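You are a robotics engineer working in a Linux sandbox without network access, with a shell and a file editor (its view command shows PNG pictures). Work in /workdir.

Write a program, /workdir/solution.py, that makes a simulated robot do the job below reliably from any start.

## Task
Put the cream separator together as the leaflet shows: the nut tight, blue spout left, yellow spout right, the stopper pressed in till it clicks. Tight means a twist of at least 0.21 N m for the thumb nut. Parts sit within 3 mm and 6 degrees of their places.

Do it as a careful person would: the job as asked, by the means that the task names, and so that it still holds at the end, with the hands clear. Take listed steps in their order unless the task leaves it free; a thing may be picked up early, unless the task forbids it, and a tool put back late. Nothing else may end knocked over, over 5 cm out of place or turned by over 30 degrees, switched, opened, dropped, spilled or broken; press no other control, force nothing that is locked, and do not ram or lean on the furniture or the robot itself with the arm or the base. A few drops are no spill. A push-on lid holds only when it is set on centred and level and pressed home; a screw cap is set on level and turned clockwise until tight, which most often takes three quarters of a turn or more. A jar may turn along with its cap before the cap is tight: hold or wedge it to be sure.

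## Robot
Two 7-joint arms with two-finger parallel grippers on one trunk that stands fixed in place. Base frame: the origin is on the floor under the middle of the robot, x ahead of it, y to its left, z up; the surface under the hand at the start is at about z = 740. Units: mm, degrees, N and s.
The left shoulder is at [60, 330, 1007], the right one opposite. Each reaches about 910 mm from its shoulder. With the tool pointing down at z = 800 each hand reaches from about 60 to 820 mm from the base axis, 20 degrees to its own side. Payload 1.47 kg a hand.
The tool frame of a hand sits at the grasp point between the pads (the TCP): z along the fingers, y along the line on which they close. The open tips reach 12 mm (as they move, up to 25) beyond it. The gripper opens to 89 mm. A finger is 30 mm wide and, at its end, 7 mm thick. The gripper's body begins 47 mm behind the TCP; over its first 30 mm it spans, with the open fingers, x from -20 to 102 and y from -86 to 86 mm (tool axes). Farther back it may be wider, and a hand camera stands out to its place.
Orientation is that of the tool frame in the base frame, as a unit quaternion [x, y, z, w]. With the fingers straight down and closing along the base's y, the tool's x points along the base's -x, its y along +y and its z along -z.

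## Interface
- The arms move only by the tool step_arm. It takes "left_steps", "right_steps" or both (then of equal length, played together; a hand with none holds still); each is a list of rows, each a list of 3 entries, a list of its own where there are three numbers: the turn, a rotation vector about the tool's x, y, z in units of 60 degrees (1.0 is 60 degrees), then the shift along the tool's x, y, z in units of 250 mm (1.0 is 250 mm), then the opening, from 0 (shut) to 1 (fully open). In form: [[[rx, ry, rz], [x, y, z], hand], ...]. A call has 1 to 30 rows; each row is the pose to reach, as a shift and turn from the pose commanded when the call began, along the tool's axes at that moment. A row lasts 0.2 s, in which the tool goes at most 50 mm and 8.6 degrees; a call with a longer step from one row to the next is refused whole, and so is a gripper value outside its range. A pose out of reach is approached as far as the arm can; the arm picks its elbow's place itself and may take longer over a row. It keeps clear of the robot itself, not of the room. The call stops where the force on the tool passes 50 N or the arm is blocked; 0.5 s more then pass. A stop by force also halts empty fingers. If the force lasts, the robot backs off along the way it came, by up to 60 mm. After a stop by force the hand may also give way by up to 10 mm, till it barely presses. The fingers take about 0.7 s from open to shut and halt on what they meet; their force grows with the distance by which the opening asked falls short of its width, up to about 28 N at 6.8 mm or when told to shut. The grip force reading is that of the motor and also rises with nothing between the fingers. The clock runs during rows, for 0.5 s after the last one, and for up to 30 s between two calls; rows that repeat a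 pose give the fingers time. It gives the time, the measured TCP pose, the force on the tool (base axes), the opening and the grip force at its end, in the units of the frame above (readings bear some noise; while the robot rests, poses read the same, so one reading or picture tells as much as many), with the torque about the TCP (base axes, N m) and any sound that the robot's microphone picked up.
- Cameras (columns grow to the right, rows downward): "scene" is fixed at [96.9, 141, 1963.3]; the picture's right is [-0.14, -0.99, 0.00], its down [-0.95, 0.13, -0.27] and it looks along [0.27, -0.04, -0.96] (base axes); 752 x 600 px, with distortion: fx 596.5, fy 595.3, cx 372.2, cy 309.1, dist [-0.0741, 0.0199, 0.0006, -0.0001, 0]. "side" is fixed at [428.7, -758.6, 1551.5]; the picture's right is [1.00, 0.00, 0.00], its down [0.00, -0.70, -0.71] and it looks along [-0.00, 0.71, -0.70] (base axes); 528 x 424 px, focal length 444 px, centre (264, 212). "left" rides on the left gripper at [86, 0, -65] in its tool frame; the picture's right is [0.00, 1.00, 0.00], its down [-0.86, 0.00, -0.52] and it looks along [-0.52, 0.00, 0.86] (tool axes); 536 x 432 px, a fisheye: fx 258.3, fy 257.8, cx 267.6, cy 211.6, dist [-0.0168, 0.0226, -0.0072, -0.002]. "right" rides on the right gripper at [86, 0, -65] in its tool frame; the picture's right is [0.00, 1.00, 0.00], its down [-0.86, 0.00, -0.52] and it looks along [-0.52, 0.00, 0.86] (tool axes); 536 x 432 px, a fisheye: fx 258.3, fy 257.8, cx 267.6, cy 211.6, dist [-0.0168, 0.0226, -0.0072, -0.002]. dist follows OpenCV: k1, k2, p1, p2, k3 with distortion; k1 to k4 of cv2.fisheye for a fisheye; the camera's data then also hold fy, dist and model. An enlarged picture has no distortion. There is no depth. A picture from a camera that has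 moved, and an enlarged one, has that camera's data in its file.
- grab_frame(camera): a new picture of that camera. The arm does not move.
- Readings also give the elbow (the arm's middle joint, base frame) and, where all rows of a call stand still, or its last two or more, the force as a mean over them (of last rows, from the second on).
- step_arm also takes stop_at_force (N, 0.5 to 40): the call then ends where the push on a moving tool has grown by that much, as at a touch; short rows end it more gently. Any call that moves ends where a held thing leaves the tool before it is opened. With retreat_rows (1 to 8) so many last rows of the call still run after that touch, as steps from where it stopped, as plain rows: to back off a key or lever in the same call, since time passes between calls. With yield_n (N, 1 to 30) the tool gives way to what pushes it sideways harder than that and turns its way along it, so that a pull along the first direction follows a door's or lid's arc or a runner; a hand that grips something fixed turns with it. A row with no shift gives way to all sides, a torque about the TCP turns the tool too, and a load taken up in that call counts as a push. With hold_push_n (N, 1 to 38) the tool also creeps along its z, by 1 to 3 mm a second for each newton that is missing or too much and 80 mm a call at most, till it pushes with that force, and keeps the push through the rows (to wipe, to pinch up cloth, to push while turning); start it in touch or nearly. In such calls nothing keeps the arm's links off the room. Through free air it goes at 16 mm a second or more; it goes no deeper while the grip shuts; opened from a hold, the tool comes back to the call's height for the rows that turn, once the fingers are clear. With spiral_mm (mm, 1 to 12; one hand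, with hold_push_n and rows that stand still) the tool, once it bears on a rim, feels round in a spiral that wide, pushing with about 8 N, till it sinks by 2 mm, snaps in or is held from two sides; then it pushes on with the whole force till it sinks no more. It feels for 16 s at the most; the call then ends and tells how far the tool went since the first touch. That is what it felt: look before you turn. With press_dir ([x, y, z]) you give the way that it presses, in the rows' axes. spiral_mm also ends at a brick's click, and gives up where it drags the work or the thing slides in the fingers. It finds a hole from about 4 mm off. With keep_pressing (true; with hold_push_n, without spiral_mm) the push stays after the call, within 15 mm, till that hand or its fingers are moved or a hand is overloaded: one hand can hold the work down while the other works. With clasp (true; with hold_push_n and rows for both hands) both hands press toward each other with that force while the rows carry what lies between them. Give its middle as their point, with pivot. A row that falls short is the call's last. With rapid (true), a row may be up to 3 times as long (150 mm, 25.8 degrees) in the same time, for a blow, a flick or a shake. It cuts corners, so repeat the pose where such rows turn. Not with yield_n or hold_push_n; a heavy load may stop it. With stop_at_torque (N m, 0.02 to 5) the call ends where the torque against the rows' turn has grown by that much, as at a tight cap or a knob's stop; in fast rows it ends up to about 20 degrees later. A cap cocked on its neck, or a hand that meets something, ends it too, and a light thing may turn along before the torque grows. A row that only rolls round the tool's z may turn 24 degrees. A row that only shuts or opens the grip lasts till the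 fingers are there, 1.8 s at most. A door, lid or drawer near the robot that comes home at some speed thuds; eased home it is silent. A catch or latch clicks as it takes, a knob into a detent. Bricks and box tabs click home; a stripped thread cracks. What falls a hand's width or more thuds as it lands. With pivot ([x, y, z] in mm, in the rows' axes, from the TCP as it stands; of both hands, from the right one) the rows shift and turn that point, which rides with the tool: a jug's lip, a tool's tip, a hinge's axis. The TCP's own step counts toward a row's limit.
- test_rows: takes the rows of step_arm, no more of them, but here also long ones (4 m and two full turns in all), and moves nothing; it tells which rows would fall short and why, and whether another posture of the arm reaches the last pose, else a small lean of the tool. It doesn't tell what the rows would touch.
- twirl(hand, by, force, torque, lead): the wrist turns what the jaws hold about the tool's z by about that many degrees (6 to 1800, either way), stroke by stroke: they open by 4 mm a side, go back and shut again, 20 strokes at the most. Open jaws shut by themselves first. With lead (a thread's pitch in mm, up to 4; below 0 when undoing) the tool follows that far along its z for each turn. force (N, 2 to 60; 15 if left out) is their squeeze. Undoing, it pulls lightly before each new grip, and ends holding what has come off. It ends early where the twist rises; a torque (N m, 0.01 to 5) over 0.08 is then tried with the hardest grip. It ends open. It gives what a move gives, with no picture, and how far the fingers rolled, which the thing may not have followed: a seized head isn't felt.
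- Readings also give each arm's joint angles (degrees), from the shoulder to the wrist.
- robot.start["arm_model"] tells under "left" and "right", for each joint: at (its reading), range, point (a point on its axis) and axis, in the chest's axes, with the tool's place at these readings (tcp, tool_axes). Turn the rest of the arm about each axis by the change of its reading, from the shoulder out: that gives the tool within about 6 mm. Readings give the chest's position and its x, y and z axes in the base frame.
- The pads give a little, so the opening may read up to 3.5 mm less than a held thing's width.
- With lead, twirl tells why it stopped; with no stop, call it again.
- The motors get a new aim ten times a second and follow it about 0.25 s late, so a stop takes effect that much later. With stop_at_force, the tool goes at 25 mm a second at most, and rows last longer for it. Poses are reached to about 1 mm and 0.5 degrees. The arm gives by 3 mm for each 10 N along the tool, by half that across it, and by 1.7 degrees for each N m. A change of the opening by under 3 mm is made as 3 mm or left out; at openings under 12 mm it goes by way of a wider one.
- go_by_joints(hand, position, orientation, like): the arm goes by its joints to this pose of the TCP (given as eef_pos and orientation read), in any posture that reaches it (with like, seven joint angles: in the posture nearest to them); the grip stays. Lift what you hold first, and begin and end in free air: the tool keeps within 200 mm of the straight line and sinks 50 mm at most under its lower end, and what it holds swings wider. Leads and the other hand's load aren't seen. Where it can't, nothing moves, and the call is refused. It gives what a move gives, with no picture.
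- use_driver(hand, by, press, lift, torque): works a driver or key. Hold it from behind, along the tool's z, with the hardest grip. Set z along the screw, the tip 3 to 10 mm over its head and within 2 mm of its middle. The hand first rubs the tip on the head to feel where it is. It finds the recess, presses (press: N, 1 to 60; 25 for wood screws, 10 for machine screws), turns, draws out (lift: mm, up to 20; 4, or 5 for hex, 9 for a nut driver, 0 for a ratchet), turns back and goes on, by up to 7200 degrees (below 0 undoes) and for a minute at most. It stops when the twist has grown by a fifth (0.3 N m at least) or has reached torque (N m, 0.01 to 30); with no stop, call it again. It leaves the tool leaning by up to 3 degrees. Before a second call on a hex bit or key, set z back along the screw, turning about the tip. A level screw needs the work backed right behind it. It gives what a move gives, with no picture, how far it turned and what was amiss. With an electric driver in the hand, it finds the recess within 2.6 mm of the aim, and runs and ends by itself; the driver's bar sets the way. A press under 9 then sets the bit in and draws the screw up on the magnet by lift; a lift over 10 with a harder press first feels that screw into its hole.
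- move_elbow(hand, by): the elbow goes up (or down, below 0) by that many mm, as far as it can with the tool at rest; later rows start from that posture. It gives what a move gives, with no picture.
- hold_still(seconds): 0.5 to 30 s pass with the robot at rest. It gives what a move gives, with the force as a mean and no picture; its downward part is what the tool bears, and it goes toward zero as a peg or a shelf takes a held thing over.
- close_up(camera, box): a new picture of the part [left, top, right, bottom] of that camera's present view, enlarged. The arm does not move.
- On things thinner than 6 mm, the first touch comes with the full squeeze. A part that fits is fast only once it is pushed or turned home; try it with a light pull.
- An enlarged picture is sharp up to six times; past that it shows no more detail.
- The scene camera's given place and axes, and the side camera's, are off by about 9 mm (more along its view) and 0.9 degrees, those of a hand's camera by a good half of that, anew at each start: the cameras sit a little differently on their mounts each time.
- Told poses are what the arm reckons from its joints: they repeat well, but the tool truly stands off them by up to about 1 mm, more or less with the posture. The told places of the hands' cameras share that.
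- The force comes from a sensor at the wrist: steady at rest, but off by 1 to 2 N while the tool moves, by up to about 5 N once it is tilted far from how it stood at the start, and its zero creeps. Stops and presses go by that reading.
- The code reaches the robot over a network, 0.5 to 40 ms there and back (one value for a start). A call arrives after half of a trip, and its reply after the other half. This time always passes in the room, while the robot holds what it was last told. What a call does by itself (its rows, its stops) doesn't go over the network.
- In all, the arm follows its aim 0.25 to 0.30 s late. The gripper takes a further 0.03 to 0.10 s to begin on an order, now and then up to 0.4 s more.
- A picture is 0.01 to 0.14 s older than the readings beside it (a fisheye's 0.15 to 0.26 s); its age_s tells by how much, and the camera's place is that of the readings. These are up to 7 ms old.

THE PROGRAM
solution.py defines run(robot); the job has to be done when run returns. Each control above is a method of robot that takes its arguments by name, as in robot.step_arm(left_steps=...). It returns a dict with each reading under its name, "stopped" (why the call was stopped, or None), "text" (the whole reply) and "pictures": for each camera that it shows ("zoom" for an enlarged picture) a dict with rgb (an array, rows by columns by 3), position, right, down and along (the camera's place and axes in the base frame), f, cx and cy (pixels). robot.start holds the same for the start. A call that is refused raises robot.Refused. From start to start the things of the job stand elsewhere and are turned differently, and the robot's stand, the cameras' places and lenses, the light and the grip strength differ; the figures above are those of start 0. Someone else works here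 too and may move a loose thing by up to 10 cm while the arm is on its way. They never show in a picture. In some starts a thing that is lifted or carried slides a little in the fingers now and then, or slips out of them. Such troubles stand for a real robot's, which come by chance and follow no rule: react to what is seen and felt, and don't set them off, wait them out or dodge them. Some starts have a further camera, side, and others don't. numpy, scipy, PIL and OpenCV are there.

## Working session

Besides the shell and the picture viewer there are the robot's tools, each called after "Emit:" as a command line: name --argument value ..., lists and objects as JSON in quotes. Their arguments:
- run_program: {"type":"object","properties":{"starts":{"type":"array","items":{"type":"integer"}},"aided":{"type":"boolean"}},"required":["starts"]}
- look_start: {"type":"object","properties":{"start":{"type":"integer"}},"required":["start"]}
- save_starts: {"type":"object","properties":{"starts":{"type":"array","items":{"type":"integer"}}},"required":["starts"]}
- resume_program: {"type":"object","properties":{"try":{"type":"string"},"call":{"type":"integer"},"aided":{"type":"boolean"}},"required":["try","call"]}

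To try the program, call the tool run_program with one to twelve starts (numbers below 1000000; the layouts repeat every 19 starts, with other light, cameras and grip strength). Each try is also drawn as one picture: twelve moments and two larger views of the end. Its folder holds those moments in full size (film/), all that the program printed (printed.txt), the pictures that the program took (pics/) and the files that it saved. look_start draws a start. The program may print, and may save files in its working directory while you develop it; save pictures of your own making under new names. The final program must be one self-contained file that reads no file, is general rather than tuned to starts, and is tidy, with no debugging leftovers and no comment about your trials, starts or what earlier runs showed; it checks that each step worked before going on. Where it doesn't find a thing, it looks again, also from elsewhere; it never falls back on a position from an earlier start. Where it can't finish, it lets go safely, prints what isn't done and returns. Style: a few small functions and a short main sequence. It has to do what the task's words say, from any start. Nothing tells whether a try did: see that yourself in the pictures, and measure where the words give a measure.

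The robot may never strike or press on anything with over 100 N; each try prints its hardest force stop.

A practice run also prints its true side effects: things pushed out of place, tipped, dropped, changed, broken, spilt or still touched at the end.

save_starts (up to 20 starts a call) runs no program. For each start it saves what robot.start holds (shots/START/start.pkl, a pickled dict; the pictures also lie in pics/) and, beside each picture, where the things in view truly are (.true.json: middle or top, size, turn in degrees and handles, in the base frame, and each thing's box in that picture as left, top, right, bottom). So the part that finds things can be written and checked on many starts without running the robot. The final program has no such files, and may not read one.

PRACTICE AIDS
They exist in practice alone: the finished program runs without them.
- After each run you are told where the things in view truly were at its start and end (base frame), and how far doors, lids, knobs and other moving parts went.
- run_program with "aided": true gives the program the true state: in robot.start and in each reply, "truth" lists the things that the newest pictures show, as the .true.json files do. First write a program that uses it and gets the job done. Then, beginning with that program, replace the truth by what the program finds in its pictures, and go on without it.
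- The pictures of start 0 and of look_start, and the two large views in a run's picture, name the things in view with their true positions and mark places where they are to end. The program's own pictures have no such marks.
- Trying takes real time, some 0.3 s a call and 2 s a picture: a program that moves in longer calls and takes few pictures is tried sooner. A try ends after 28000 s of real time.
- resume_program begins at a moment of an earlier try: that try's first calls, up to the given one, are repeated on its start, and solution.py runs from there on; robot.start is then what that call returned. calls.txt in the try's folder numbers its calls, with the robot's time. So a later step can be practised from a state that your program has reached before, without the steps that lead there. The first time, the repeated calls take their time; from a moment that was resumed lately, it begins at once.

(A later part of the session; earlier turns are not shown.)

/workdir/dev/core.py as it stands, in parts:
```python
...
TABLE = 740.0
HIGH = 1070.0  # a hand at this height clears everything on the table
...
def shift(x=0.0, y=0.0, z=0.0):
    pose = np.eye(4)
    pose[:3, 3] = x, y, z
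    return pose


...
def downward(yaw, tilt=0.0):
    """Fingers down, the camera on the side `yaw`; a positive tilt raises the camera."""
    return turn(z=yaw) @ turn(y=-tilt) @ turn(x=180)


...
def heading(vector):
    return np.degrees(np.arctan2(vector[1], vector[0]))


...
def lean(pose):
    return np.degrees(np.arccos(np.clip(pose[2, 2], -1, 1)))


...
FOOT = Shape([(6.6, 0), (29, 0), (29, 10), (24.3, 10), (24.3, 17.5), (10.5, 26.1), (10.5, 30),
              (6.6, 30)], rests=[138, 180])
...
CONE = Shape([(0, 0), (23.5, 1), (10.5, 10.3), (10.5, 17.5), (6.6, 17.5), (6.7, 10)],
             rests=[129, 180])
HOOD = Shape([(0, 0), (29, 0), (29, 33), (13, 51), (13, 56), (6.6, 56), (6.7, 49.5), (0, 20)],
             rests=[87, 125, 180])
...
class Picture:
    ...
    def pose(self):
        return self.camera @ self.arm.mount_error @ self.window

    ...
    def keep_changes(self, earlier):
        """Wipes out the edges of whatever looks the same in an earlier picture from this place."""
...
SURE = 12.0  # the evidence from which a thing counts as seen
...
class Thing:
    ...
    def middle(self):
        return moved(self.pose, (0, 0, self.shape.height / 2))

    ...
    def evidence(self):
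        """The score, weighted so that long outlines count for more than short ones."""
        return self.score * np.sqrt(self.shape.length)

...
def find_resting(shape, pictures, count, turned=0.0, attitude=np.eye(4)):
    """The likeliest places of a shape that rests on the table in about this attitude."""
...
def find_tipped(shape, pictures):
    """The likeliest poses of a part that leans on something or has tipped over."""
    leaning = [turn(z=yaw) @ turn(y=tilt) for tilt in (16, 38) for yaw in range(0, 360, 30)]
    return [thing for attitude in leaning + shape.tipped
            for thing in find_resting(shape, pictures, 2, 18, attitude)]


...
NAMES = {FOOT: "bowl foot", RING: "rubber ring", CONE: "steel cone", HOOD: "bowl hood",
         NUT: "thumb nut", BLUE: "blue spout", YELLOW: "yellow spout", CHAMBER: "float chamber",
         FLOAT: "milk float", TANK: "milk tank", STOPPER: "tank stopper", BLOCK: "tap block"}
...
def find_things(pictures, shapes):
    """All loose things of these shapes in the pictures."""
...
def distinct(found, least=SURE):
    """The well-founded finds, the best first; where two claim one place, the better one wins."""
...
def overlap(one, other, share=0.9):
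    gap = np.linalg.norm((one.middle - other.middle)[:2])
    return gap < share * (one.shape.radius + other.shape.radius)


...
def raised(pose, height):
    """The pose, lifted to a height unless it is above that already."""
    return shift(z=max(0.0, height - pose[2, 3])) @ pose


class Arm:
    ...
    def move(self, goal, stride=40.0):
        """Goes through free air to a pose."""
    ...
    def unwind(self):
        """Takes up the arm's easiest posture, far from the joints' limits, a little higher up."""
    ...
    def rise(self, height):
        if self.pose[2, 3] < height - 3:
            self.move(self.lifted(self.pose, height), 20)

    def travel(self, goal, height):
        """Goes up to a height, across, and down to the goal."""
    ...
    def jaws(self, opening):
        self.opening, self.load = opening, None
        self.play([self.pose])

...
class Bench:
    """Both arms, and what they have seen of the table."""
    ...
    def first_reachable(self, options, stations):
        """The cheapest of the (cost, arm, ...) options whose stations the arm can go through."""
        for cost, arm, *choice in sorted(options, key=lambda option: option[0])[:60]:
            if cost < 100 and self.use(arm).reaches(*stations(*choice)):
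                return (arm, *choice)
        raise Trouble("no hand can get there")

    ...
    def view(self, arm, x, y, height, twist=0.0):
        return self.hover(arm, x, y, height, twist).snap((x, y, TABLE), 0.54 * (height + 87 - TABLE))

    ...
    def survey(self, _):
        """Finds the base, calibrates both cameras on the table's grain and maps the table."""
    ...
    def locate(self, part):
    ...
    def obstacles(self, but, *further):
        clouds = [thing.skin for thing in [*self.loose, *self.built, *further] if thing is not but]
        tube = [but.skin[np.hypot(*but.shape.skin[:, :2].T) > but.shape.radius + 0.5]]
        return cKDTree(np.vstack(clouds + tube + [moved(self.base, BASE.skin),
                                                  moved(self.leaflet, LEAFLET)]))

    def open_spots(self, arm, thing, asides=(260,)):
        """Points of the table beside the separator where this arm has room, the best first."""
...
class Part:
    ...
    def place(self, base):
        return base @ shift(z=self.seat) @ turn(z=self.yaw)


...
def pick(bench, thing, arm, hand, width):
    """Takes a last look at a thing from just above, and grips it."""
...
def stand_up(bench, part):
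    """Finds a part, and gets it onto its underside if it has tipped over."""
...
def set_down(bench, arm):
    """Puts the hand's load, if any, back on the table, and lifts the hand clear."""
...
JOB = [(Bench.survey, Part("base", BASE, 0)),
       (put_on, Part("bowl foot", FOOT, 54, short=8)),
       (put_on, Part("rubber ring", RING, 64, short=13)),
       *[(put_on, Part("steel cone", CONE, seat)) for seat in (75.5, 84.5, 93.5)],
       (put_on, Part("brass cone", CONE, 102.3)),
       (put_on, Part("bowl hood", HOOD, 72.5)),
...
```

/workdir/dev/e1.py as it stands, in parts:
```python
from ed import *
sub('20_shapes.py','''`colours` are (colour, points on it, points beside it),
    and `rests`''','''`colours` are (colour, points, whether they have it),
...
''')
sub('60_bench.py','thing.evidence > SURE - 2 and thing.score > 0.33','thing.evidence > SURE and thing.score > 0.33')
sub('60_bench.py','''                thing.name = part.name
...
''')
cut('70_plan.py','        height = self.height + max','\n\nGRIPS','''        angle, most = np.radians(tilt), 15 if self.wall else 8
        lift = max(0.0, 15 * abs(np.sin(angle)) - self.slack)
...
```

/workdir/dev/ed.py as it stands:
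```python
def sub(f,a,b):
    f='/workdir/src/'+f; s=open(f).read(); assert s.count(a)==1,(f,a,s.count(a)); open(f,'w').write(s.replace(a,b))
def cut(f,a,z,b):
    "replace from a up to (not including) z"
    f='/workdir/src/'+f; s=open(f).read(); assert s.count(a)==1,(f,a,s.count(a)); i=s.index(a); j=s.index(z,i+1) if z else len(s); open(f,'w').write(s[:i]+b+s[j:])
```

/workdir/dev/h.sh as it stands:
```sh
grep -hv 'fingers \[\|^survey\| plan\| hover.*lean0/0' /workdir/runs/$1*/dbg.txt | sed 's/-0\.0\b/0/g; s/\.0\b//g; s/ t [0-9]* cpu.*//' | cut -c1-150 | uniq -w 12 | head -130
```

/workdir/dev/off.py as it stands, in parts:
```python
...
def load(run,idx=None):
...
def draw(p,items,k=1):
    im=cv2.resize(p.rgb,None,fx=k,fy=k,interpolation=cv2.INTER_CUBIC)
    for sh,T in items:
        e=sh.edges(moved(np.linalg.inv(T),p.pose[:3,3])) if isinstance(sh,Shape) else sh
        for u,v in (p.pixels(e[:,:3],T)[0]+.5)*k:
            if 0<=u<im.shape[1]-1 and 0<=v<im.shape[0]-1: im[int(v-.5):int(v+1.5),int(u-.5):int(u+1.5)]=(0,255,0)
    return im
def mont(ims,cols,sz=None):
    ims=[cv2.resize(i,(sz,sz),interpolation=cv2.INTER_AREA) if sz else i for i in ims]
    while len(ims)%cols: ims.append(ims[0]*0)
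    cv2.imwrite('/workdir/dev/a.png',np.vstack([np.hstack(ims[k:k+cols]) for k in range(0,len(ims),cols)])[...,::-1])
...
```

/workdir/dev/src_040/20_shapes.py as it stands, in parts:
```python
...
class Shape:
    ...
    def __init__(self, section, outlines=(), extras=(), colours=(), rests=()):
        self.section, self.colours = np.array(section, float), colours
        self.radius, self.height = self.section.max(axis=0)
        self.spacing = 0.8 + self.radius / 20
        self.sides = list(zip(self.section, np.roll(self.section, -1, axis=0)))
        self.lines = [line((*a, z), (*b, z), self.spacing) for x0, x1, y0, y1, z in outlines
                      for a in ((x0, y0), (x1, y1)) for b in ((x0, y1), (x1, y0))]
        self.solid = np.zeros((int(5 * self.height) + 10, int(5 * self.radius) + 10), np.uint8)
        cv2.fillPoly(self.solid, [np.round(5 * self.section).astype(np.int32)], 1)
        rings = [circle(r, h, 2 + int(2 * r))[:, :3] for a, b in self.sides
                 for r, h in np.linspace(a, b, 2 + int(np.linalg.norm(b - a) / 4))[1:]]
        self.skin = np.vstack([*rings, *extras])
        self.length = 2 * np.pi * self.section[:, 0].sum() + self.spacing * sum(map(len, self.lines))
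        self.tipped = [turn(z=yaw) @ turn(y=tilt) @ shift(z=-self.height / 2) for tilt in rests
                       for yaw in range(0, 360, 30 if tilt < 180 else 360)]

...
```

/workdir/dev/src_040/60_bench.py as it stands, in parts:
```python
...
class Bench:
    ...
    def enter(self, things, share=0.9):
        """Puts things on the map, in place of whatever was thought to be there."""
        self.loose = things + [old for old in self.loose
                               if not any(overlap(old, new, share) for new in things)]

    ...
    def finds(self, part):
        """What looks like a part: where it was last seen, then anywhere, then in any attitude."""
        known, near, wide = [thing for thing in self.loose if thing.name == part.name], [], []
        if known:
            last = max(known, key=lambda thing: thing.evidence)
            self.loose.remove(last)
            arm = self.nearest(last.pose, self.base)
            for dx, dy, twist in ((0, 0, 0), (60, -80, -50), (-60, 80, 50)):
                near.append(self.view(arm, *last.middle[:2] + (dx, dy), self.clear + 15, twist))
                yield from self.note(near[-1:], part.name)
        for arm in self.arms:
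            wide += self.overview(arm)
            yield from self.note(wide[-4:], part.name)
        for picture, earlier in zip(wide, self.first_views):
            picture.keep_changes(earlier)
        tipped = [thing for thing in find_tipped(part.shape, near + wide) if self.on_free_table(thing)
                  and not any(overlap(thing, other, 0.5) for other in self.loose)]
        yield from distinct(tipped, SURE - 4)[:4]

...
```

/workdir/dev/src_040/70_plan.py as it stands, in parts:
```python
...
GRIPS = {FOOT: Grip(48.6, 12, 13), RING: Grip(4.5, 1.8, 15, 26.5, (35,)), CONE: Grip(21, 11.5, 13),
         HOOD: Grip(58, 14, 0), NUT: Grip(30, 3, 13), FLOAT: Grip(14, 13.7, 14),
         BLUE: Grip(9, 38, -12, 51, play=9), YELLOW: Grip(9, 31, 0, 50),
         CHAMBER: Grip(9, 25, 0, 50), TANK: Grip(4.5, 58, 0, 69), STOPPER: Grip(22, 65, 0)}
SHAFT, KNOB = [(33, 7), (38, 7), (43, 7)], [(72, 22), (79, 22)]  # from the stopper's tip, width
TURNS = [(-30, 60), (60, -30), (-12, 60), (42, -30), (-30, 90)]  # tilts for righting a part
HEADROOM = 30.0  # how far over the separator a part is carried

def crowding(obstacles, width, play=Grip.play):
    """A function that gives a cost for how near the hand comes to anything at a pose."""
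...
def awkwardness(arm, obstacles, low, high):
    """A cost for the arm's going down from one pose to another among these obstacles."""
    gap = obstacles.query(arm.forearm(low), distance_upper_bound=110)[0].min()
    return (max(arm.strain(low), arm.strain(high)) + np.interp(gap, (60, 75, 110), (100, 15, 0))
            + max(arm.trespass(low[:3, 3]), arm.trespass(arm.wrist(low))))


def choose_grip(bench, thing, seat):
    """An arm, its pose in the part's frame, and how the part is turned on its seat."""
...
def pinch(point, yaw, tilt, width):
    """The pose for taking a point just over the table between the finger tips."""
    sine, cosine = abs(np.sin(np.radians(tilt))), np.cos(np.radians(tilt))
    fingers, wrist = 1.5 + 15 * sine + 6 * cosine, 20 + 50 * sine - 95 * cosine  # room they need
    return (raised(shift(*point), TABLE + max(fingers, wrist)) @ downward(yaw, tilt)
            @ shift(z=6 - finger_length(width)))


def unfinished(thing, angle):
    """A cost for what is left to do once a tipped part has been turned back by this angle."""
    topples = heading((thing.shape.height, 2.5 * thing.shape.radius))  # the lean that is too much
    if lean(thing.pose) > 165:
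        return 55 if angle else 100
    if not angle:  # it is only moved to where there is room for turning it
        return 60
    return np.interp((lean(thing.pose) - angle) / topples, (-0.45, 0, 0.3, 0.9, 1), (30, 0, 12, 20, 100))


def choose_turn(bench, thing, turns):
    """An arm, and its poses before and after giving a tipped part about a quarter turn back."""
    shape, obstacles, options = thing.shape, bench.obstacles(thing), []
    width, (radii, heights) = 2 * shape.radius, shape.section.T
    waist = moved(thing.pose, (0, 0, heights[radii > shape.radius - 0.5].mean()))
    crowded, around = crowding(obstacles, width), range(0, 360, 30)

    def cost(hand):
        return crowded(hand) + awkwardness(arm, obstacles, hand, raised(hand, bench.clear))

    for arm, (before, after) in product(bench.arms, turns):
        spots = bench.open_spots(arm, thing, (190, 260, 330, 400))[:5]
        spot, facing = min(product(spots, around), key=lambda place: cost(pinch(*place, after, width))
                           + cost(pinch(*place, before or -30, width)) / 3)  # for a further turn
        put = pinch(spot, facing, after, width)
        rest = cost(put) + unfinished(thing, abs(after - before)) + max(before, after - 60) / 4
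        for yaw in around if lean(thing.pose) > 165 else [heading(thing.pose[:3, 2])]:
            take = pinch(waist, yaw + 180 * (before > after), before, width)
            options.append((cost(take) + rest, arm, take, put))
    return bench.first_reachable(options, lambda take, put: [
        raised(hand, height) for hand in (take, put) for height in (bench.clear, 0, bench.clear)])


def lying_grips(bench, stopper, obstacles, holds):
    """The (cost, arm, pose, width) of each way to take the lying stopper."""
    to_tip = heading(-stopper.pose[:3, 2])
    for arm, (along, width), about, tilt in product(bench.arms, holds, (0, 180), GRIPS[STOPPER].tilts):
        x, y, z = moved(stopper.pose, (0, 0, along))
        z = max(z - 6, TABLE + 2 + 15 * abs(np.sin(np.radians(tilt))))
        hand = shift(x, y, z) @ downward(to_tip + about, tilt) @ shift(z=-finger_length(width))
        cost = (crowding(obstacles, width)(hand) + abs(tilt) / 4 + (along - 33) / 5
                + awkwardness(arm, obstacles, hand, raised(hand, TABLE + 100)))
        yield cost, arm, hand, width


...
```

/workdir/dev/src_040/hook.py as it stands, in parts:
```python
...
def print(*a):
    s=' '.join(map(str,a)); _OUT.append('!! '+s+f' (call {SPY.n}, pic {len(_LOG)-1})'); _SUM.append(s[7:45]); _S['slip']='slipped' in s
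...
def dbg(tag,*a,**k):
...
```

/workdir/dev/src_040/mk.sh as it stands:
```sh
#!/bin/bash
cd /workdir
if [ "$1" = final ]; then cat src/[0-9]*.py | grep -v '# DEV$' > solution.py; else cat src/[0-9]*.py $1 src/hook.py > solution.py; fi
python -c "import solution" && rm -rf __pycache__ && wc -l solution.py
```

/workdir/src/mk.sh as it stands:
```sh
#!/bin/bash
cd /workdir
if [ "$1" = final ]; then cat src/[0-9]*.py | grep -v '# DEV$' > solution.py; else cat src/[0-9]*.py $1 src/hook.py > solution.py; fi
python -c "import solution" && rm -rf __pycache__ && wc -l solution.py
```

View /workdir/dev/a.png

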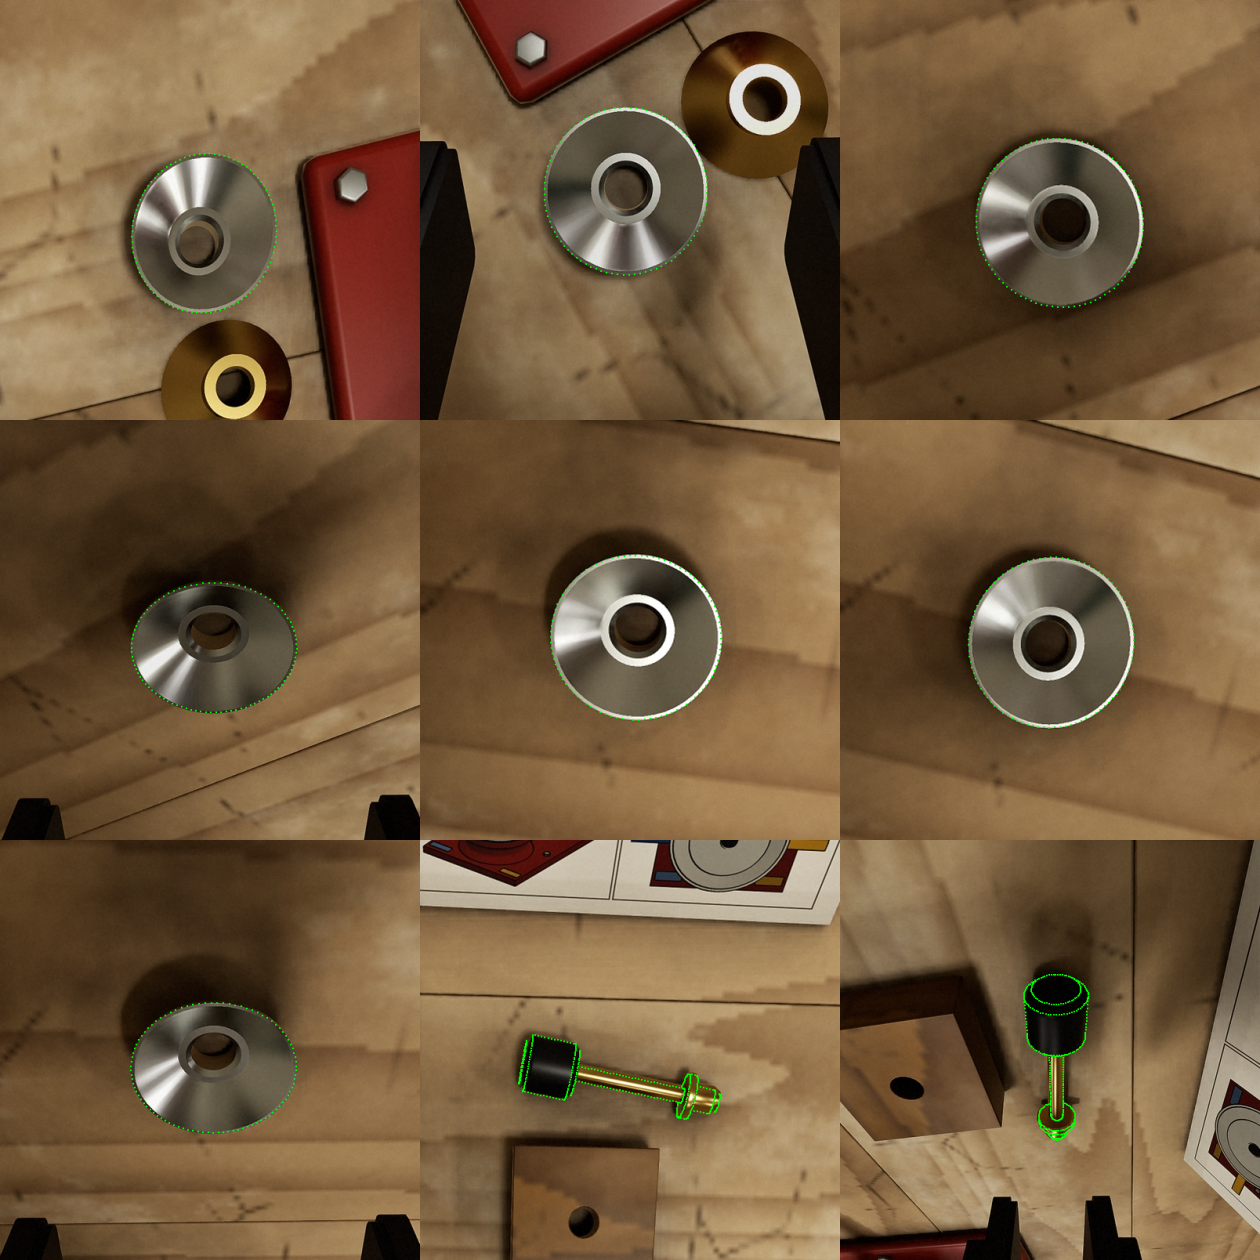

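```bash
cd /workdir/dev; cat > e.py <<'EOF'
from ed import *
sub('70_plan.py','''TURNS = [(-30, 60), (60, -30), (-12, 60), (42, -30), (-30, 90)]  # tilts for righting a part
''','''TURNS = [(-30, 60), (60, -30), (-12, 60), (42, -30), (-30, 90), (0, 48), (30, -18)]  # hand tilts
''')
cut('70_plan.py','def unfinished(','def choose_turn(','''def unfinished(shape, tilt):
    """A cost for letting a part go at a tilt: it should drop upright, or else stay as it is."""
    topples = heading((shape.height, 2.5 * shape.radius))
    upright = np.interp(tilt / topples, (-0.45, 0, 0.3, 0.9, 1), (30, 0, 12, 20, 100))
    return min(upright, *[35 + rest / 6 + 2 * abs(tilt - rest) for rest in shape.rests if rest < 180])


''')
sub('70_plan.py','''        rest = cost(put) + unfinished(thing, abs(after - before)) + max(before, after - 60) / 4
''','''        further = (unfinished(shape, lean(thing.pose) - abs(after - before))
                   + max(before, after - 60) / 4)
''')
sub('70_plan.py','cost(take) + rest,','cost(take) + cost(put) + further,')
sub('20_shapes.py','''        self.section, self.colours = np.array(section, float), colours
''','''        self.section, self.colours, self.rests = np.array(section, float), colours, rests
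''')
sub('70_plan.py','''        cost = (crowding(obstacles, width)(hand) + abs(tilt) / 4 + (along - 33) / 5
                + awkwardness''','''        over_knob = max(0, (-tilt if about else tilt) - 10)  # where the other hand will come
        cost = (crowding(obstacles, width)(hand) + abs(tilt) / 4 + (along - 33) / 5 + 2 * over_knob
                + awkwardness''')
EOF
python e.py
cat > tip.py <<'EOF'

# ---- dev harness: tips parts over, then recovers them
def run(robot):
    bench = Bench(robot); bench.survey(0); rnd=np.random.default_rng(int(bench.arms[0].lens['rgb'].sum()))
    parts={p.name:p for a,p in JOB if a is put_on}
    for name in ['brass cone','bowl hood','brass cone','bowl foot','thumb nut','milk float']:
        part=parts[name]; dbg('step', part, bench, 'tip')
        try:
            thing = bench.locate(part)
            if thing.lying: continue
            arm, hand, spin = choose_grip(bench, thing, part.place(bench.base))
            pick(bench, thing, arm, hand, GRIPS[part.shape].width)
            opts=[(0,arm,shift(*spot+(0,0,h))@downward(heading(spot-arm.shoulder)+tw,tl),tl) for spot in bench.open_spots(arm,thing,(190,260,330,400))[:6] for tw in [-90,-60,-30,30,60,90] for tl,h in ((105,140),(95,100),(88,75))]
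            obs=bench.obstacles(thing); cr=crowding(obs,30); opts=[(cr(o[2])+min(30,awkwardness(arm,obs,o[2],o[2]))+rnd.uniform(0,20)+(115-o[3])/2,*o[1:3]) for o in opts]
            _,goal=bench.first_reachable(opts,lambda p:[raised(arm.pose,950),raised(p,950),p])
            spot=goal[:3,3]; arm.travel(goal,950); arm.jaws(min(89,arm.width+25)); arm.move(arm.pose@shift(z=-35),15); arm.rise(950); robot.hold_still(seconds=2)
            thing.pose[2,3]=TABLE; arm.opening=89; bench.view(arm,*spot[:2],HIGH)
            dbg('TIPPED',*[(t['centre'],t['tilt']) for t in robot.truth if t['name']==name])
            t=stand_up(bench,part)
            dbg('END',*[(t['centre'],t['tilt']) for t in robot.truth if t['name']==name])
        except (Trouble,StopIteration) as e:
            print('       '+str(e)); arm=bench.active
            with suppress(Trouble): set_down(bench,arm)
            if arm.fell_short and not arm.load:
                with suppress(robot.Refused): arm.unwind()
EOF
cd ..
src/mk.sh dev/tip.py
```

```text
1536 solution.py
```

Emit:
run_program --starts '[122,124,128,131]' --aided true

```text
start 122: the program ran to its end; ended at 742 s after 424 calls; force stops 0; side effects: none; picture: runs/041_start122/film.png
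truly, at the start (base frame, mm): bowl foot middle [316.0, -132.0, 755.0], turned 101.0 degrees; rubber ring middle [357.0, -43.0, 744.0], turned 103.0 degrees; steel cone middle [639.0, 93.0, 749.0], turned -116.0 degrees; steel cone middle [481.0, 71.0, 749.0], turned 97.0 degrees; steel cone middle [327.0, 381.0, 749.0], turned 157.0 degrees; brass cone middle [360.0, 117.0, 749.0], turned -2.0 degrees; bowl hood middle [461.0, 287.0, 768.0], turned 10.0 degrees; blue spout middle [392.0, -294.0, 765.0], turned -112.0 degrees; yellow spout middle [657.0, -321.0, 764.0], turned 22.0 degrees; float chamber middle [339.0, -477.0, 761.0], turned -9.0 degrees; milk float middle [492.0, 368.0, 751.0], turned 91.0 degrees; milk tank middle [543.0, -535.0, 777.0], turned -14.0 degrees; thumb nut middle [558.0, 129.0, 747.0], turned -50.0 degrees; tank stopper middle [628.0, 246.0, 750.0], turned 140.0 degrees; tap block middle [552.0, 238.0, 751.0], turned -58.0 degrees
truly, at the end (base frame, mm): 
it is nowhere to be seen | it is nowhere to be seen | stopped in row 5 (left hand): the arm  | the left arm fell short of a pose | no hand can get there | base [480 -50] elbow 611 868 real 1930

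start 124: the program ran to its end; ended at 856 s after 466 calls; force stops 0; side effects: sr bowl foot on the floor; picture: runs/041_start124/film.png
truly, at the start (base frame, mm): bowl foot middle [636.0, 164.0, 755.0], turned -59.0 degrees; rubber ring middle [368.0, 26.0, 744.0], turned -95.0 degrees; steel cone middle [372.0, 361.0, 749.0], turned 148.0 degrees; steel cone middle [427.0, 138.0, 749.0], turned 104.0 degrees; steel cone middle [429.0, 264.0, 749.0], turned -133.0 degrees; brass cone middle [546.0, 375.0, 749.0], turned -106.0 degrees; bowl hood middle [376.0, 461.0, 768.0], turned 78.0 degrees; blue spout middle [359.0, -220.0, 765.0], turned -86.0 degrees; yellow spout middle [607.0, -132.0, 764.0], turned 6.0 degrees; float chamber middle [371.0, -476.0, 761.0], turned 117.0 degrees; milk float middle [503.0, 140.0, 751.0], turned -35.0 degrees; milk tank middle [558.0, -437.0, 777.0], turned -66.0 degrees; thumb nut middle [504.0, 301.0, 747.0], turned 127.0 degrees; tank stopper middle [599.0, 78.0, 757.0], turned 134.0 degrees; tap block middle [620.0, 260.0, 751.0], turned -90.0 degrees
truly, at the end (base frame, mm): 
it is nowhere to be seen | base [480 -1] elbow 608 884 real 2102

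start 128: the program ran to its end; ended at 679 s after 423 calls; force stops 0; side effects: none; picture: runs/041_start128/film.png
truly, at the start (base frame, mm): bowl foot middle [300.0, 231.0, 755.0], turned -26.0 degrees; rubber ring middle [411.0, 256.0, 744.0], turned -22.0 degrees; steel cone middle [323.0, 116.0, 749.0], turned 128.0 degrees; steel cone middle [563.0, 411.0, 749.0], turned -32.0 degrees; steel cone middle [397.0, 373.0, 749.0], turned -119.0 degrees; brass cone middle [507.0, 170.0, 749.0], turned 124.0 degrees; bowl hood middle [302.0, 454.0, 768.0], turned 68.0 degrees; blue spout middle [311.0, -39.0, 765.0], turned 77.0 degrees; yellow spout middle [576.0, -87.0, 764.0], turned 33.0 degrees; float chamber middle [302.0, -222.0, 761.0], turned 18.0 degrees; milk float middle [475.0, 518.0, 751.0], turned -31.0 degrees; milk tank middle [486.0, -353.0, 777.0], turned 120.0 degrees; thumb nut middle [507.0, 289.0, 747.0], turned -112.0 degrees; tank stopper middle [627.0, 296.0, 750.0], turned -22.0 degrees; tap block middle [570.0, 310.0, 751.0], turned -90.0 degrees; separator leaflet middle [788.0, 423.0, 873.0], turned -91.0 degrees
truly, at the end (base frame, mm): bowl foot middle [302.0, 232.0, 755.0], turned -26.0 degrees; rubber ring middle [411.0, 256.0, 744.0], turned -22.0 degrees; steel cone middle [323.0, 116.0, 749.0], turned 128.0 degrees; steel cone middle [563.0, 411.0, 749.0], turned -32.0 degrees; steel cone middle [397.0, 373.0, 749.0], turned -119.0 degrees; brass cone middle [487.0, 250.0, 749.0], turned 89.0 degrees; bowl hood middle [438.0, 310.0, 768.0], turned -56.0 degrees; blue spout middle [311.0, -39.0, 765.0], turned 77.0 degrees; yellow spout middle [576.0, -87.0, 764.0], turned 33.0 degrees; float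 chamber middle [302.0, -222.0, 761.0], turned 18.0 degrees; milk float middle [474.0, 519.0, 751.0], turned -31.0 degrees; milk tank middle [486.0, -353.0, 777.0], turned 120.0 degrees; thumb nut middle [507.0, 289.0, 747.0], turned -113.0 degrees; tank stopper middle [627.0, 296.0, 750.0], turned -22.0 degrees; tap block middle [570.0, 310.0, 751.0], turned -90.0 degrees; separator leaflet middle [788.0, 423.0, 873.0], turned -91.0 degrees
it slipped out of the fingers | stopped in row 5 (left hand): the arm  | stopped in row 6 (left hand): the arm  | stopped in row 6 (left hand): the arm  | no hand can get there | base [429 51] elbow 622 1047 real 1535

start 131: the program ran to its end; ended at 775 s after 408 calls; force stops 0; side effects: none; picture: runs/041_start131/film.png
truly, at the start (base frame, mm): bowl foot middle [374.0, 244.0, 755.0], turned -162.0 degrees; rubber ring middle [374.0, 131.0, 744.0], turned -128.0 degrees; steel cone middle [470.0, -159.0, 749.0], turned -123.0 degrees; steel cone middle [467.0, 221.0, 749.0], turned 21.0 degrees; steel cone middle [626.0, 334.0, 749.0], turned -170.0 degrees; brass cone middle [410.0, 361.0, 749.0], turned 14.0 degrees; bowl hood middle [498.0, 472.0, 768.0], turned 34.0 degrees; blue spout middle [353.0, -211.0, 765.0], turned -87.0 degrees; yellow spout middle [617.0, -158.0, 764.0], turned 50.0 degrees; float chamber middle [420.0, -447.0, 761.0], turned 106.0 degrees; milk float middle [470.0, 134.0, 751.0], turned -60.0 degrees; milk tank middle [671.0, -407.0, 777.0], turned 152.0 degrees; thumb nut middle [643.0, 59.0, 747.0], turned 138.0 degrees; tank stopper middle [720.0, 180.0, 750.0], turned 159.0 degrees; tap block middle [620.0, 260.0, 751.0], turned -90.0 degrees; separator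 leaflet middle [836.0, 239.0, 873.0], turned -77.0 degrees
truly, at the end (base frame, mm): 
it slipped out of the fingers | the fingers met something on their way | it is nowhere to be seen | it slipped out of the fingers | stopped in row 5 (left hand): the arm  | base [480 -0] elbow 627 1003 real 1586
```

```bash
cd /workdir; for s in 122 124 128 131; do echo "# $s"; grep -v 'elbow\|fingers \[\|survey\| plan\|hover\|  call\|  test\|lean0/0' runs/041_start$s/dbg.txt | sed 's/ t [0-9]* cpu.*//; s/-0\.0/0/g; s/ 0\.0/ 0/g; s/ d\[[^]]*\]//' | cut -c1-150; done
```

```text
# 122
== tip brass cone call 85
 TIPPED ([484.0, 240.0, 749.0], 0)
 END ([484.0, 240.0, 749.0], 0)
== tip bowl hood call 131
 TIPPED ([432.0, 151.0, 768.0], 180)
 confirm p42 ev3 err[-184.6 -13.0 11.2] lean165/180
 confirm p44 ev3 err[59.9 452.0 5.3] lean140/180
!!        it is nowhere to be seen (call 227, pic 44)
== tip brass cone call 228
 TIPPED 
 confirm p62 ev3
!!        it is nowhere to be seen (call 316, pic 62)
== tip bowl foot call 317
 confirm p65 ev37
!!        stopped in row 5 (left hand): the arm was blocked (hand on something outside); the commanded pose is now the measured one (call 343, pic 66)
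== tip thumb nut call 351
 confirm p69 ev18
!!        the left arm fell short of a pose (call 384, pic 70)
== tip milk float call 392
!!        no hand can get there (call 416, pic 70)
# 124
== tip brass cone call 84
 TIPPED ([460.0, 360.0, 749.0], 0)
 END ([460.0, 360.0, 749.0], 0)
== tip bowl hood call 129
 TIPPED ([451.0, 184.0, 767.0], 125)
 confirm p42 ev25 err[0.6 -0.4 -0.3] lean125/125
 turn left [452.9 182.3 786.5] 147 150 [426.8 181.9 810.0] 91 90
 END ([397.0, 189.0, 768.0], 0)
== tip brass cone call 246
 TIPPED ([465.0, 424.0, 749.0], 0)
 END ([465.0, 424.0, 749.0], 0)
== tip bowl foot call 291
 TIPPED 
!!        it is nowhere to be seen (call 374, pic 70)
== tip thumb nut call 375
 confirm p73 ev22
 TIPPED 
 confirm p78 ev21
 END 
== tip milk float call 421
 confirm p81 ev17
 TIPPED 
 confirm p86 ev17
 END 
# 128
== tip brass cone call 86
!!        it slipped out of the fingers (call 112, pic 20)
== tip bowl hood call 114
  lies [302.0, 454.0, 768.0] t0
 TIPPED ([433.0, 479.0, 769.0], 90)
 confirm p38 ev11 err[-32.7 -1121.8 1.4] lean87/90
 confirm p40 ev34 err[-1.3 0.3 0] lean90/90
 turn left [430.6 483.1 782.3] -79 150 [433.4 299.3 765.1] 99 120
 END ([438.0, 310.0, 768.0], 0)
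== tip brass cone call 239
!!        stopped in row 5 (left hand): the arm was blocked; the commanded pose is now the measured one (call 265, pic 48)
== tip bowl foot call 272
!!        stopped in row 6 (left hand): the arm was blocked; the commanded pose is now the measured one (call 304, pic 52)
== tip thumb nut call 310
!!        stopped in row 6 (left hand): the arm was blocked (forearm on something outside); the commanded pose is now the measured one (call 345, pic 
== tip milk float call 352
!!        no hand can get there (call 416, pic 60)
 unwind left [-163.0 -47.0 106.0 87.0 -134.0 -80.0 150.0] [-26.0 -4.0 1.0 117.0 0 67.0 6.0]
# 131
== tip brass cone call 86
 TIPPED 
 confirm p24 ev21
 turn left [408.9 362.0 771.2] -4 150 [371.5 385.0 810.0] 100 90
 END ([438.0, 491.0, 749.0], 0)
== tip bowl hood call 158
 TIPPED ([414.0, 377.0, 768.0], 180)
 confirm p42 ev42 err[-0.3 -0.2 0] lean180/180
 turn left [421.3 376.8 792.7] -6 150 [446.6 388.4 765.1] 134 120
!!        it slipped out of the fingers (call 238, pic 43)
== tip brass cone call 239
  lies [449.0, 485.0, 749.0] t0
!!        the fingers met something on their way down (call 258, pic 47)
== tip bowl foot call 260
 TIPPED 
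 confirm p65 ev7
!!        it is nowhere to be seen (call 351, pic 65)
== tip thumb nut call 352
 confirm p68 ev23
!!        it slipped out of the fingers (call 375, pic 69)
== tip milk float call 377
  lies 
 confirm p72 ev19
!!        stopped in row 5 (left hand): the arm was blocked (forearm on something outside); the commanded pose is now the measured one (call 402, pic 
```

```bash
cd /workdir/dev; cat > t.py <<'EOF'
from off import *
L=pickle.load(open('/workdir/runs/041_start122/log.pkl','rb')); print([(i,l['tag'],l['call']) for i,l in enumerate(L) if 26<i<45])
idx=[29,30,31,32]
A,P=load('041_start122',idx)
for i in idx:
    print(i,[(t.name,t.middle.round(),round(t.evidence)) for t in find_things([P[i]],list(NAMES)) if np.hypot(*(t.middle[:2]-(432,151)))<60], [(t.middle.round(),round(t.evidence),round(t.score,2)) for t in find_resting(HOOD,[P[i]],2,18,HOOD.tipped[-1])])
ims=[P[i].rgb for i in idx[1:]]
A,P=load('041_start131',[53,64,65]); ims+=[P[53].rgb,draw(P[64],[(FOOT,P[65].fits[0][1])]),draw(P[65],[(FOOT,P[65].fits[0][1])])]; print(P[65].fits)
mont(ims,3,450)
EOF
python t.py
```

```text
[(27, 'confirm bowl hood', 143), (28, 'hover bowl hood', 148), (29, 'view', 162), (30, 'view', 166), (31, 'view', 170), (32, 'view', 174), (33, 'view', 178), (34, 'view', 182), (35, 'view', 186), (36, 'view', 190), (37, 'view', 196), (38, 'view', 200), (39, 'view', 204), (40, 'view', 208), (41, 'portrait', 213), (42, 'confirm bowl hood', 217), (43, 'portrait', 223), (44, 'confirm bowl hood', 227)]
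29 [('bowl foot', array([432., 152., 755.]), 20)] [(array([432., 151., 768.]), 31, np.float32(1.25)), (array([531., 223., 768.]), 12, np.float32(0.47))]
30 [('bowl foot', array([433., 150., 755.]), 20)] [(array([432., 151., 768.]), 33, np.float32(1.33)), (array([580., 186., 768.]), 10, np.float32(0.4))]
31 [] [(array([432., 152., 768.]), 24, np.float32(0.99)), (array([502.,  23., 768.]), 11, np.float32(0.45))]
32 [] [(array([431., 152., 768.]), 27, np.float32(1.08)), (array([254., 144., 768.]), 18, np.float32(0.74))]
[('bowl foot', array([[ -0.97,  -0.21,  -0.13, 370.36],
       [ -0.2 ,   0.98,  -0.08, 486.1 ],
       [  0.15,  -0.05,  -0.99, 774.17],
       [  0.  ,   0.  ,   0.  ,   1.  ]]), array([[ -0.99,  -0.14,   0.  , 365.62],
       [ -0.14,   0.99,   0.  , 493.1 ],
       [ -0.  ,   0.  ,  -1.  , 770.  ],
       [  0.  ,   0.  ,   0.  ,   1.  ]]))]
```

View /workdir/dev/a.png

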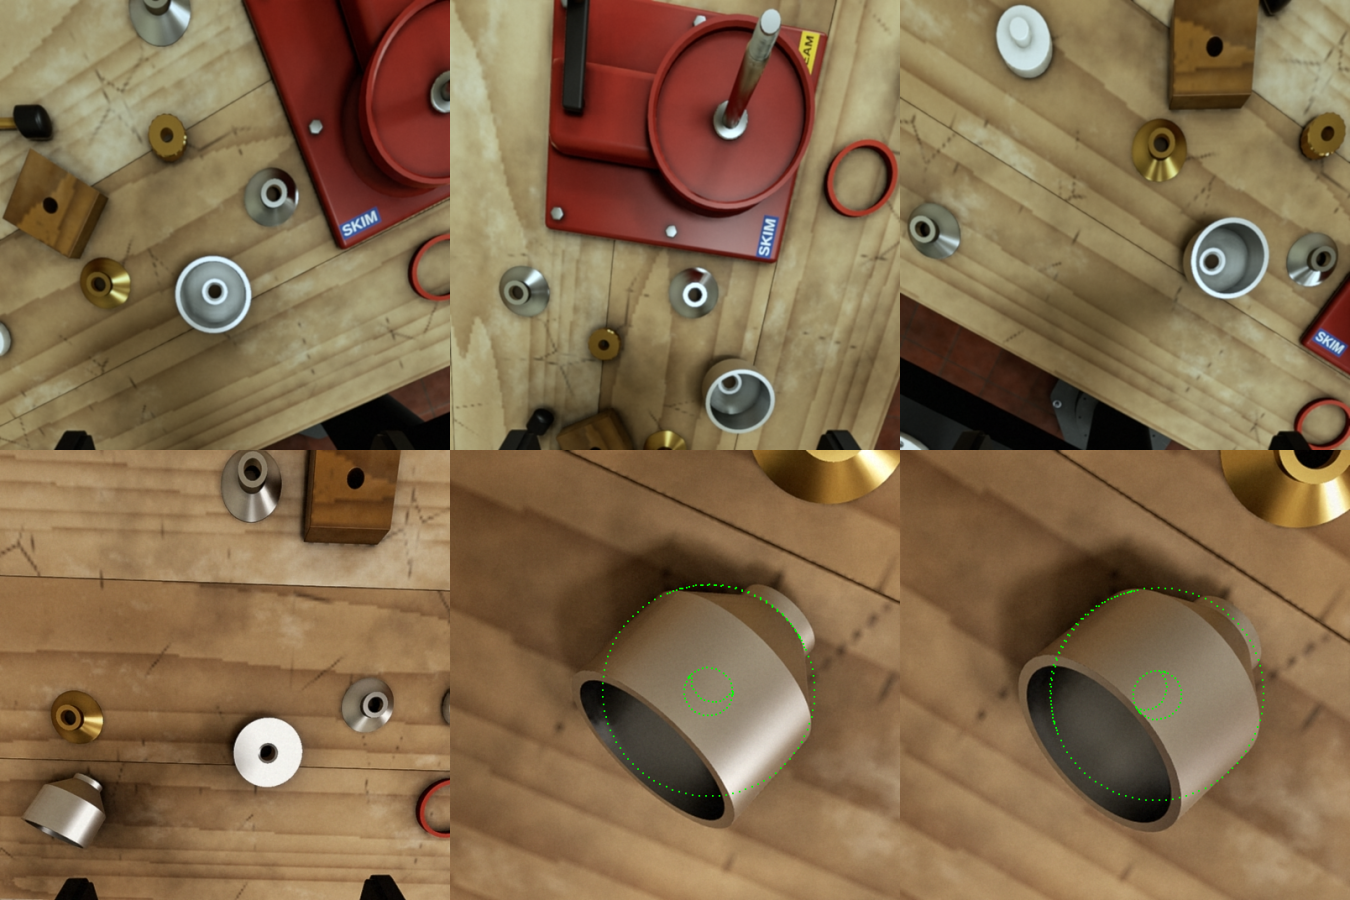

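```bash
cd /workdir/dev; cat > t.py <<'EOF'
from off import *
for run,a,sh in (('041_start131',53,FOOT),('041_start122',30,HOOD)):
    L=pickle.load(open(f'/workdir/runs/{run}/log.pkl','rb')); print(''.join(l['tag'][0]+l['side'][0]+' ' for l in L[:18]),'|',''.join(l['tag'][0]+l['side'][0]+' ' for l in L[a-1:a+12])); del L
    first=[1,2,3,4,9,10,11,12]; A,P=load(run,first+list(range(a,a+11))); near,wide=P[a:a+3],P[a+3:a+11]
    loose=find_things(wide[:4],list(NAMES))+find_things(wide[4:],list(NAMES))
    for p,i in zip(wide,first): p.keep_changes(P[i])
    for t in distinct(find_tipped(sh,near+wide),SURE-4)[:6]: print(t.middle.round(),round(lean(t.pose)),round(t.evidence),[(o.name,round(o.evidence)) for o in loose if overlap(t,o,.5)])
EOF
python t.py
```

```text
Still running in the background as job /tmp/bash_jobs.1000/bc5f5cc52bf8 (pid 3253).
```

```bash
cat /tmp/bash_jobs.1000/bc5f5cc52bf8/std*; free -m; ps aux --sort=-%mem | head -4 | cut -c1-150
```

```text
               total        used        free      shared  buff/cache   available
Mem:            3984         753        3166          13         297        3230
Swap:              0           0           0
USER       PID %CPU %MEM    VSZ   RSS TTY      STAT START   TIME COMMAND
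root         1  0.6  0.3  65576 13192 ?        S<Ll 20:28   0:49 /process_api --firecracker-init --addr 0.0.0.0:2024 --max-ws-buffer-size 32768 --bloc
```

```bash
cd /workdir; grep '==' runs/041_start131/dbg.txt; env | grep -i 'thread\|OMP'; sleep 120; cat /tmp/bash_jobs.1000/bc5f5cc52bf8/std*
```

```text
== tip brass cone call 86 t 107 cpu 109
== tip bowl hood call 158 t 262 cpu 151
== tip brass cone call 239 t 437 cpu 243
== tip bowl foot call 260 t 468 cpu 254
== tip thumb nut call 352 t 672 cpu 635
== tip milk float call 377 t 718 cpu 649
vl vl vl vl vl vl vl vl cl vr vr vr vr vr vr vr cr vl  | vl vl vl vl vl vl vl vl vr vr vr vr pl 
[425. 312. 755.] 180 45 [('bowl hood', 17)]
[ 102. -300.  758.] 138 13 []
[366. 493. 755.] 180 9 []
vl vl vl vl vl vl vl vl cl vr vr vr vr vr vr vr cr vr  | vl vl vl vl vl vl vl vl vr vr vr vr pr 
[432. 152. 768.] 180 25 []
[143. 190. 767.] 125 12 []
[144. 254. 767.] 125 9 []
[254. 144. 768.] 180 9 []
[488. 594. 767.] 125 8 []
```

```bash
cd /workdir/dev; cat > e.py <<'EOF'
from ed import *
sub('60_bench.py','''                  and not any(overlap(thing, other, 0.5) for other in self.loose)]
''','''                  and all(thing.evidence > other.evidence
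                          for other in self.loose if overlap(thing, other, 0.5))]
''')
EOF
python e.py
cat > x.py <<'EOF'

# ---- dev harness: rights the cone that lies upside down
def run(robot):
    bench = Bench(robot); bench.survey(0)
    part=next(p for a,p in JOB if p.name=='steel cone'); dbg('step', part, bench, 'right')
    for t in bench.loose:
        if t.name=='steel cone': t.name='other'
    bench.enter([Thing(CONE,shift(551,173,TABLE),1,'steel cone')])
    _note=bench.note
    def note(pics,wanted=None):
        return [t for t in _note(pics,wanted) if min(np.hypot(*(t.middle[:2]-p)) for p in ((323,116),(563,411),(397,373)))>10]
    bench.note=note
    stand_up(bench,part)
EOF
cd ..
src/mk.sh dev/x.py
```

```text
1525 solution.py
```

Emit:
resume_program --try "040_start128" --call 238 --aided true

```text
start 128: the program ran to its end; ended at 862 s after 226 calls; force stops 0; side effects: none; picture: runs/042_start128/film.png
truly, at the start (base frame, mm): bowl foot middle [300.0, 231.0, 755.0], turned -26.0 degrees; rubber ring middle [411.0, 256.0, 744.0], turned -22.0 degrees; steel cone middle [323.0, 116.0, 749.0], turned 128.0 degrees; steel cone middle [563.0, 411.0, 749.0], turned -32.0 degrees; steel cone middle [397.0, 373.0, 749.0], turned -119.0 degrees; brass cone middle [507.0, 170.0, 749.0], turned 124.0 degrees; bowl hood middle [302.0, 454.0, 768.0], turned 68.0 degrees; blue spout middle [311.0, -39.0, 765.0], turned 77.0 degrees; yellow spout middle [576.0, -87.0, 764.0], turned 33.0 degrees; float chamber middle [302.0, -222.0, 761.0], turned 18.0 degrees; milk float middle [475.0, 518.0, 751.0], turned -31.0 degrees; milk tank middle [486.0, -353.0, 777.0], turned 120.0 degrees; thumb nut middle [507.0, 289.0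, 747.0], turned -112.0 degrees; tank stopper middle [627.0, 296.0, 750.0], turned -22.0 degrees; tap block middle [570.0, 310.0, 751.0], turned -90.0 degrees; separator leaflet middle [788.0, 423.0, 873.0], turned -91.0 degrees
truly, at the end (base frame, mm): bowl foot middle [430.0, 50.0, 809.0], turned -43.0 degrees; rubber ring middle [430.0, 50.0, 808.0], turned 127.0 degrees; steel cone middle [430.0, 50.0, 824.0], turned 156.0 degrees; steel cone middle [397.0, 318.0, 749.0], turned -74.0 degrees; steel cone middle [430.0, 49.0, 834.0], turned -160.0 degrees; brass cone middle [504.0, 170.0, 749.0], turned 125.0 degrees; bowl hood middle [302.0, 454.0, 768.0], turned 68.0 degrees; blue spout middle [311.0, -39.0, 765.0], turned 77.0 degrees; yellow spout middle [576.0, -87.0, 764.0], turned 33.0 degrees; float chamber middle [302.0, -222.0, 761.0], turned 18.0 degrees; milk float middle [475.0, 518.0, 751.0], turned -31.0 degrees; milk tank middle [486.0, -353.0, 777.0], turned 120.0 degrees; thumb nut middle [507.0, 289.0, 747.0], turned -112.0 degrees; tank stopper middle [627.0, 296.0, 750.0], turned -22.0 degrees; tap block middle [570.0, 310.0, 751.0], turned -90.0 degrees; separator leaflet middle [788.0, 423.0, 873.0], turned -91.0 degrees
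CRASH 716, in play
    return self.read(self.robot.step_arm(**self.rows(poses), **options))
           ~~~~~~~~~^^^^^^^^^^^^^^^^^^^^^^^^^^^^^^^^^^^^^^^^^^^^^^^^^^^^
  File "solution.py", line 646, in read
    raise Trouble("it slipped out of the fingers")
<run_path>.Trouble: it slipped out of the fingers
 | base [428 51] elbow 556 1047 real 879
```

```bash
cd /workdir; grep -v 'elbow\|fingers \[\|survey\|^  File\|^    ' runs/042_start128/dbg.txt | sed 's/-0\.0/0/g; s/ 0\.0/ 0/g' | cut -c1-150
```

```text
== right steel cone call 80 t 470 cpu 110
 confirm p29 ev4 d[-4.0 -4.2 10.2 18.5 14.5 1.5] err[-35.9 -682.9 -70.2] lean109/1
 confirm p31 ev21 d[0 0.6 0.8 -0.3 1.4 7.8] err[-2.1 1.0 0.5] lean179/180
 turn left [558.4 177.3 772.0] 39 150 [371.5 295.8 810.0] 113 90
 hover p32 ev19 d[1.2 0 0 0 0 1.6] err[-1.0 1.0 0.5] lean179/180
 confirm p45 ev28 d[0.7 0.2 2.1 -0.1 -0.1 2.3] err[-1.4 0.7 1.9] lean180/180
 turn left [403.0 322.9 773.4] 23 150 [371.5 295.8 810.0] 113 90
 hover p46 ev17 d[1.4 0.7 0 0 0 1.2] err[0.1 1.4 1.9] lean180/180
  call 226: None stopped in row 6 (left hand): the held thing left the tool; the commanded pose is now the measured one
Traceback (most recent call last):
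<run_path>.Trouble: it slipped out of the fingers
```

```bash
cd /workdir/dev; cat > e.py <<'EOF'
from ed import *
sub('70_plan.py','''(42, -30), (-30, 90), (0, 48), (30, -18)]  # hand tilts''','''(42, -30), (0, 48), (30, -18)]  # tilts for righting''')
sub('70_plan.py','''        further = (unfinished(shape, lean(thing.pose) - abs(after - before))
                   + max(before, after - 60) / 4)
''','''        further = unfinished(shape, lean(thing.pose) - abs(after - before)) + max(before, 0) / 4
''')
sub('70_plan.py','''    fingers, wrist = 1.5 + 15 * sine + 6 * cosine, 20 + 50 * sine - 95 * cosine  # room they need
    return (raised(shift(*point), TABLE + max(fingers, wrist)) @ downward(yaw, tilt)
''','''    return (raised(shift(*point), TABLE + 1.5 + 15 * sine + 6 * cosine) @ downward(yaw, tilt)
''')
EOF
python e.py; sed -i 's/^    stand_up(bench,part)/    persist(bench,stand_up,part)/' x.py
cd ..; src/mk.sh dev/x.py
```

```text
1523 solution.py
```

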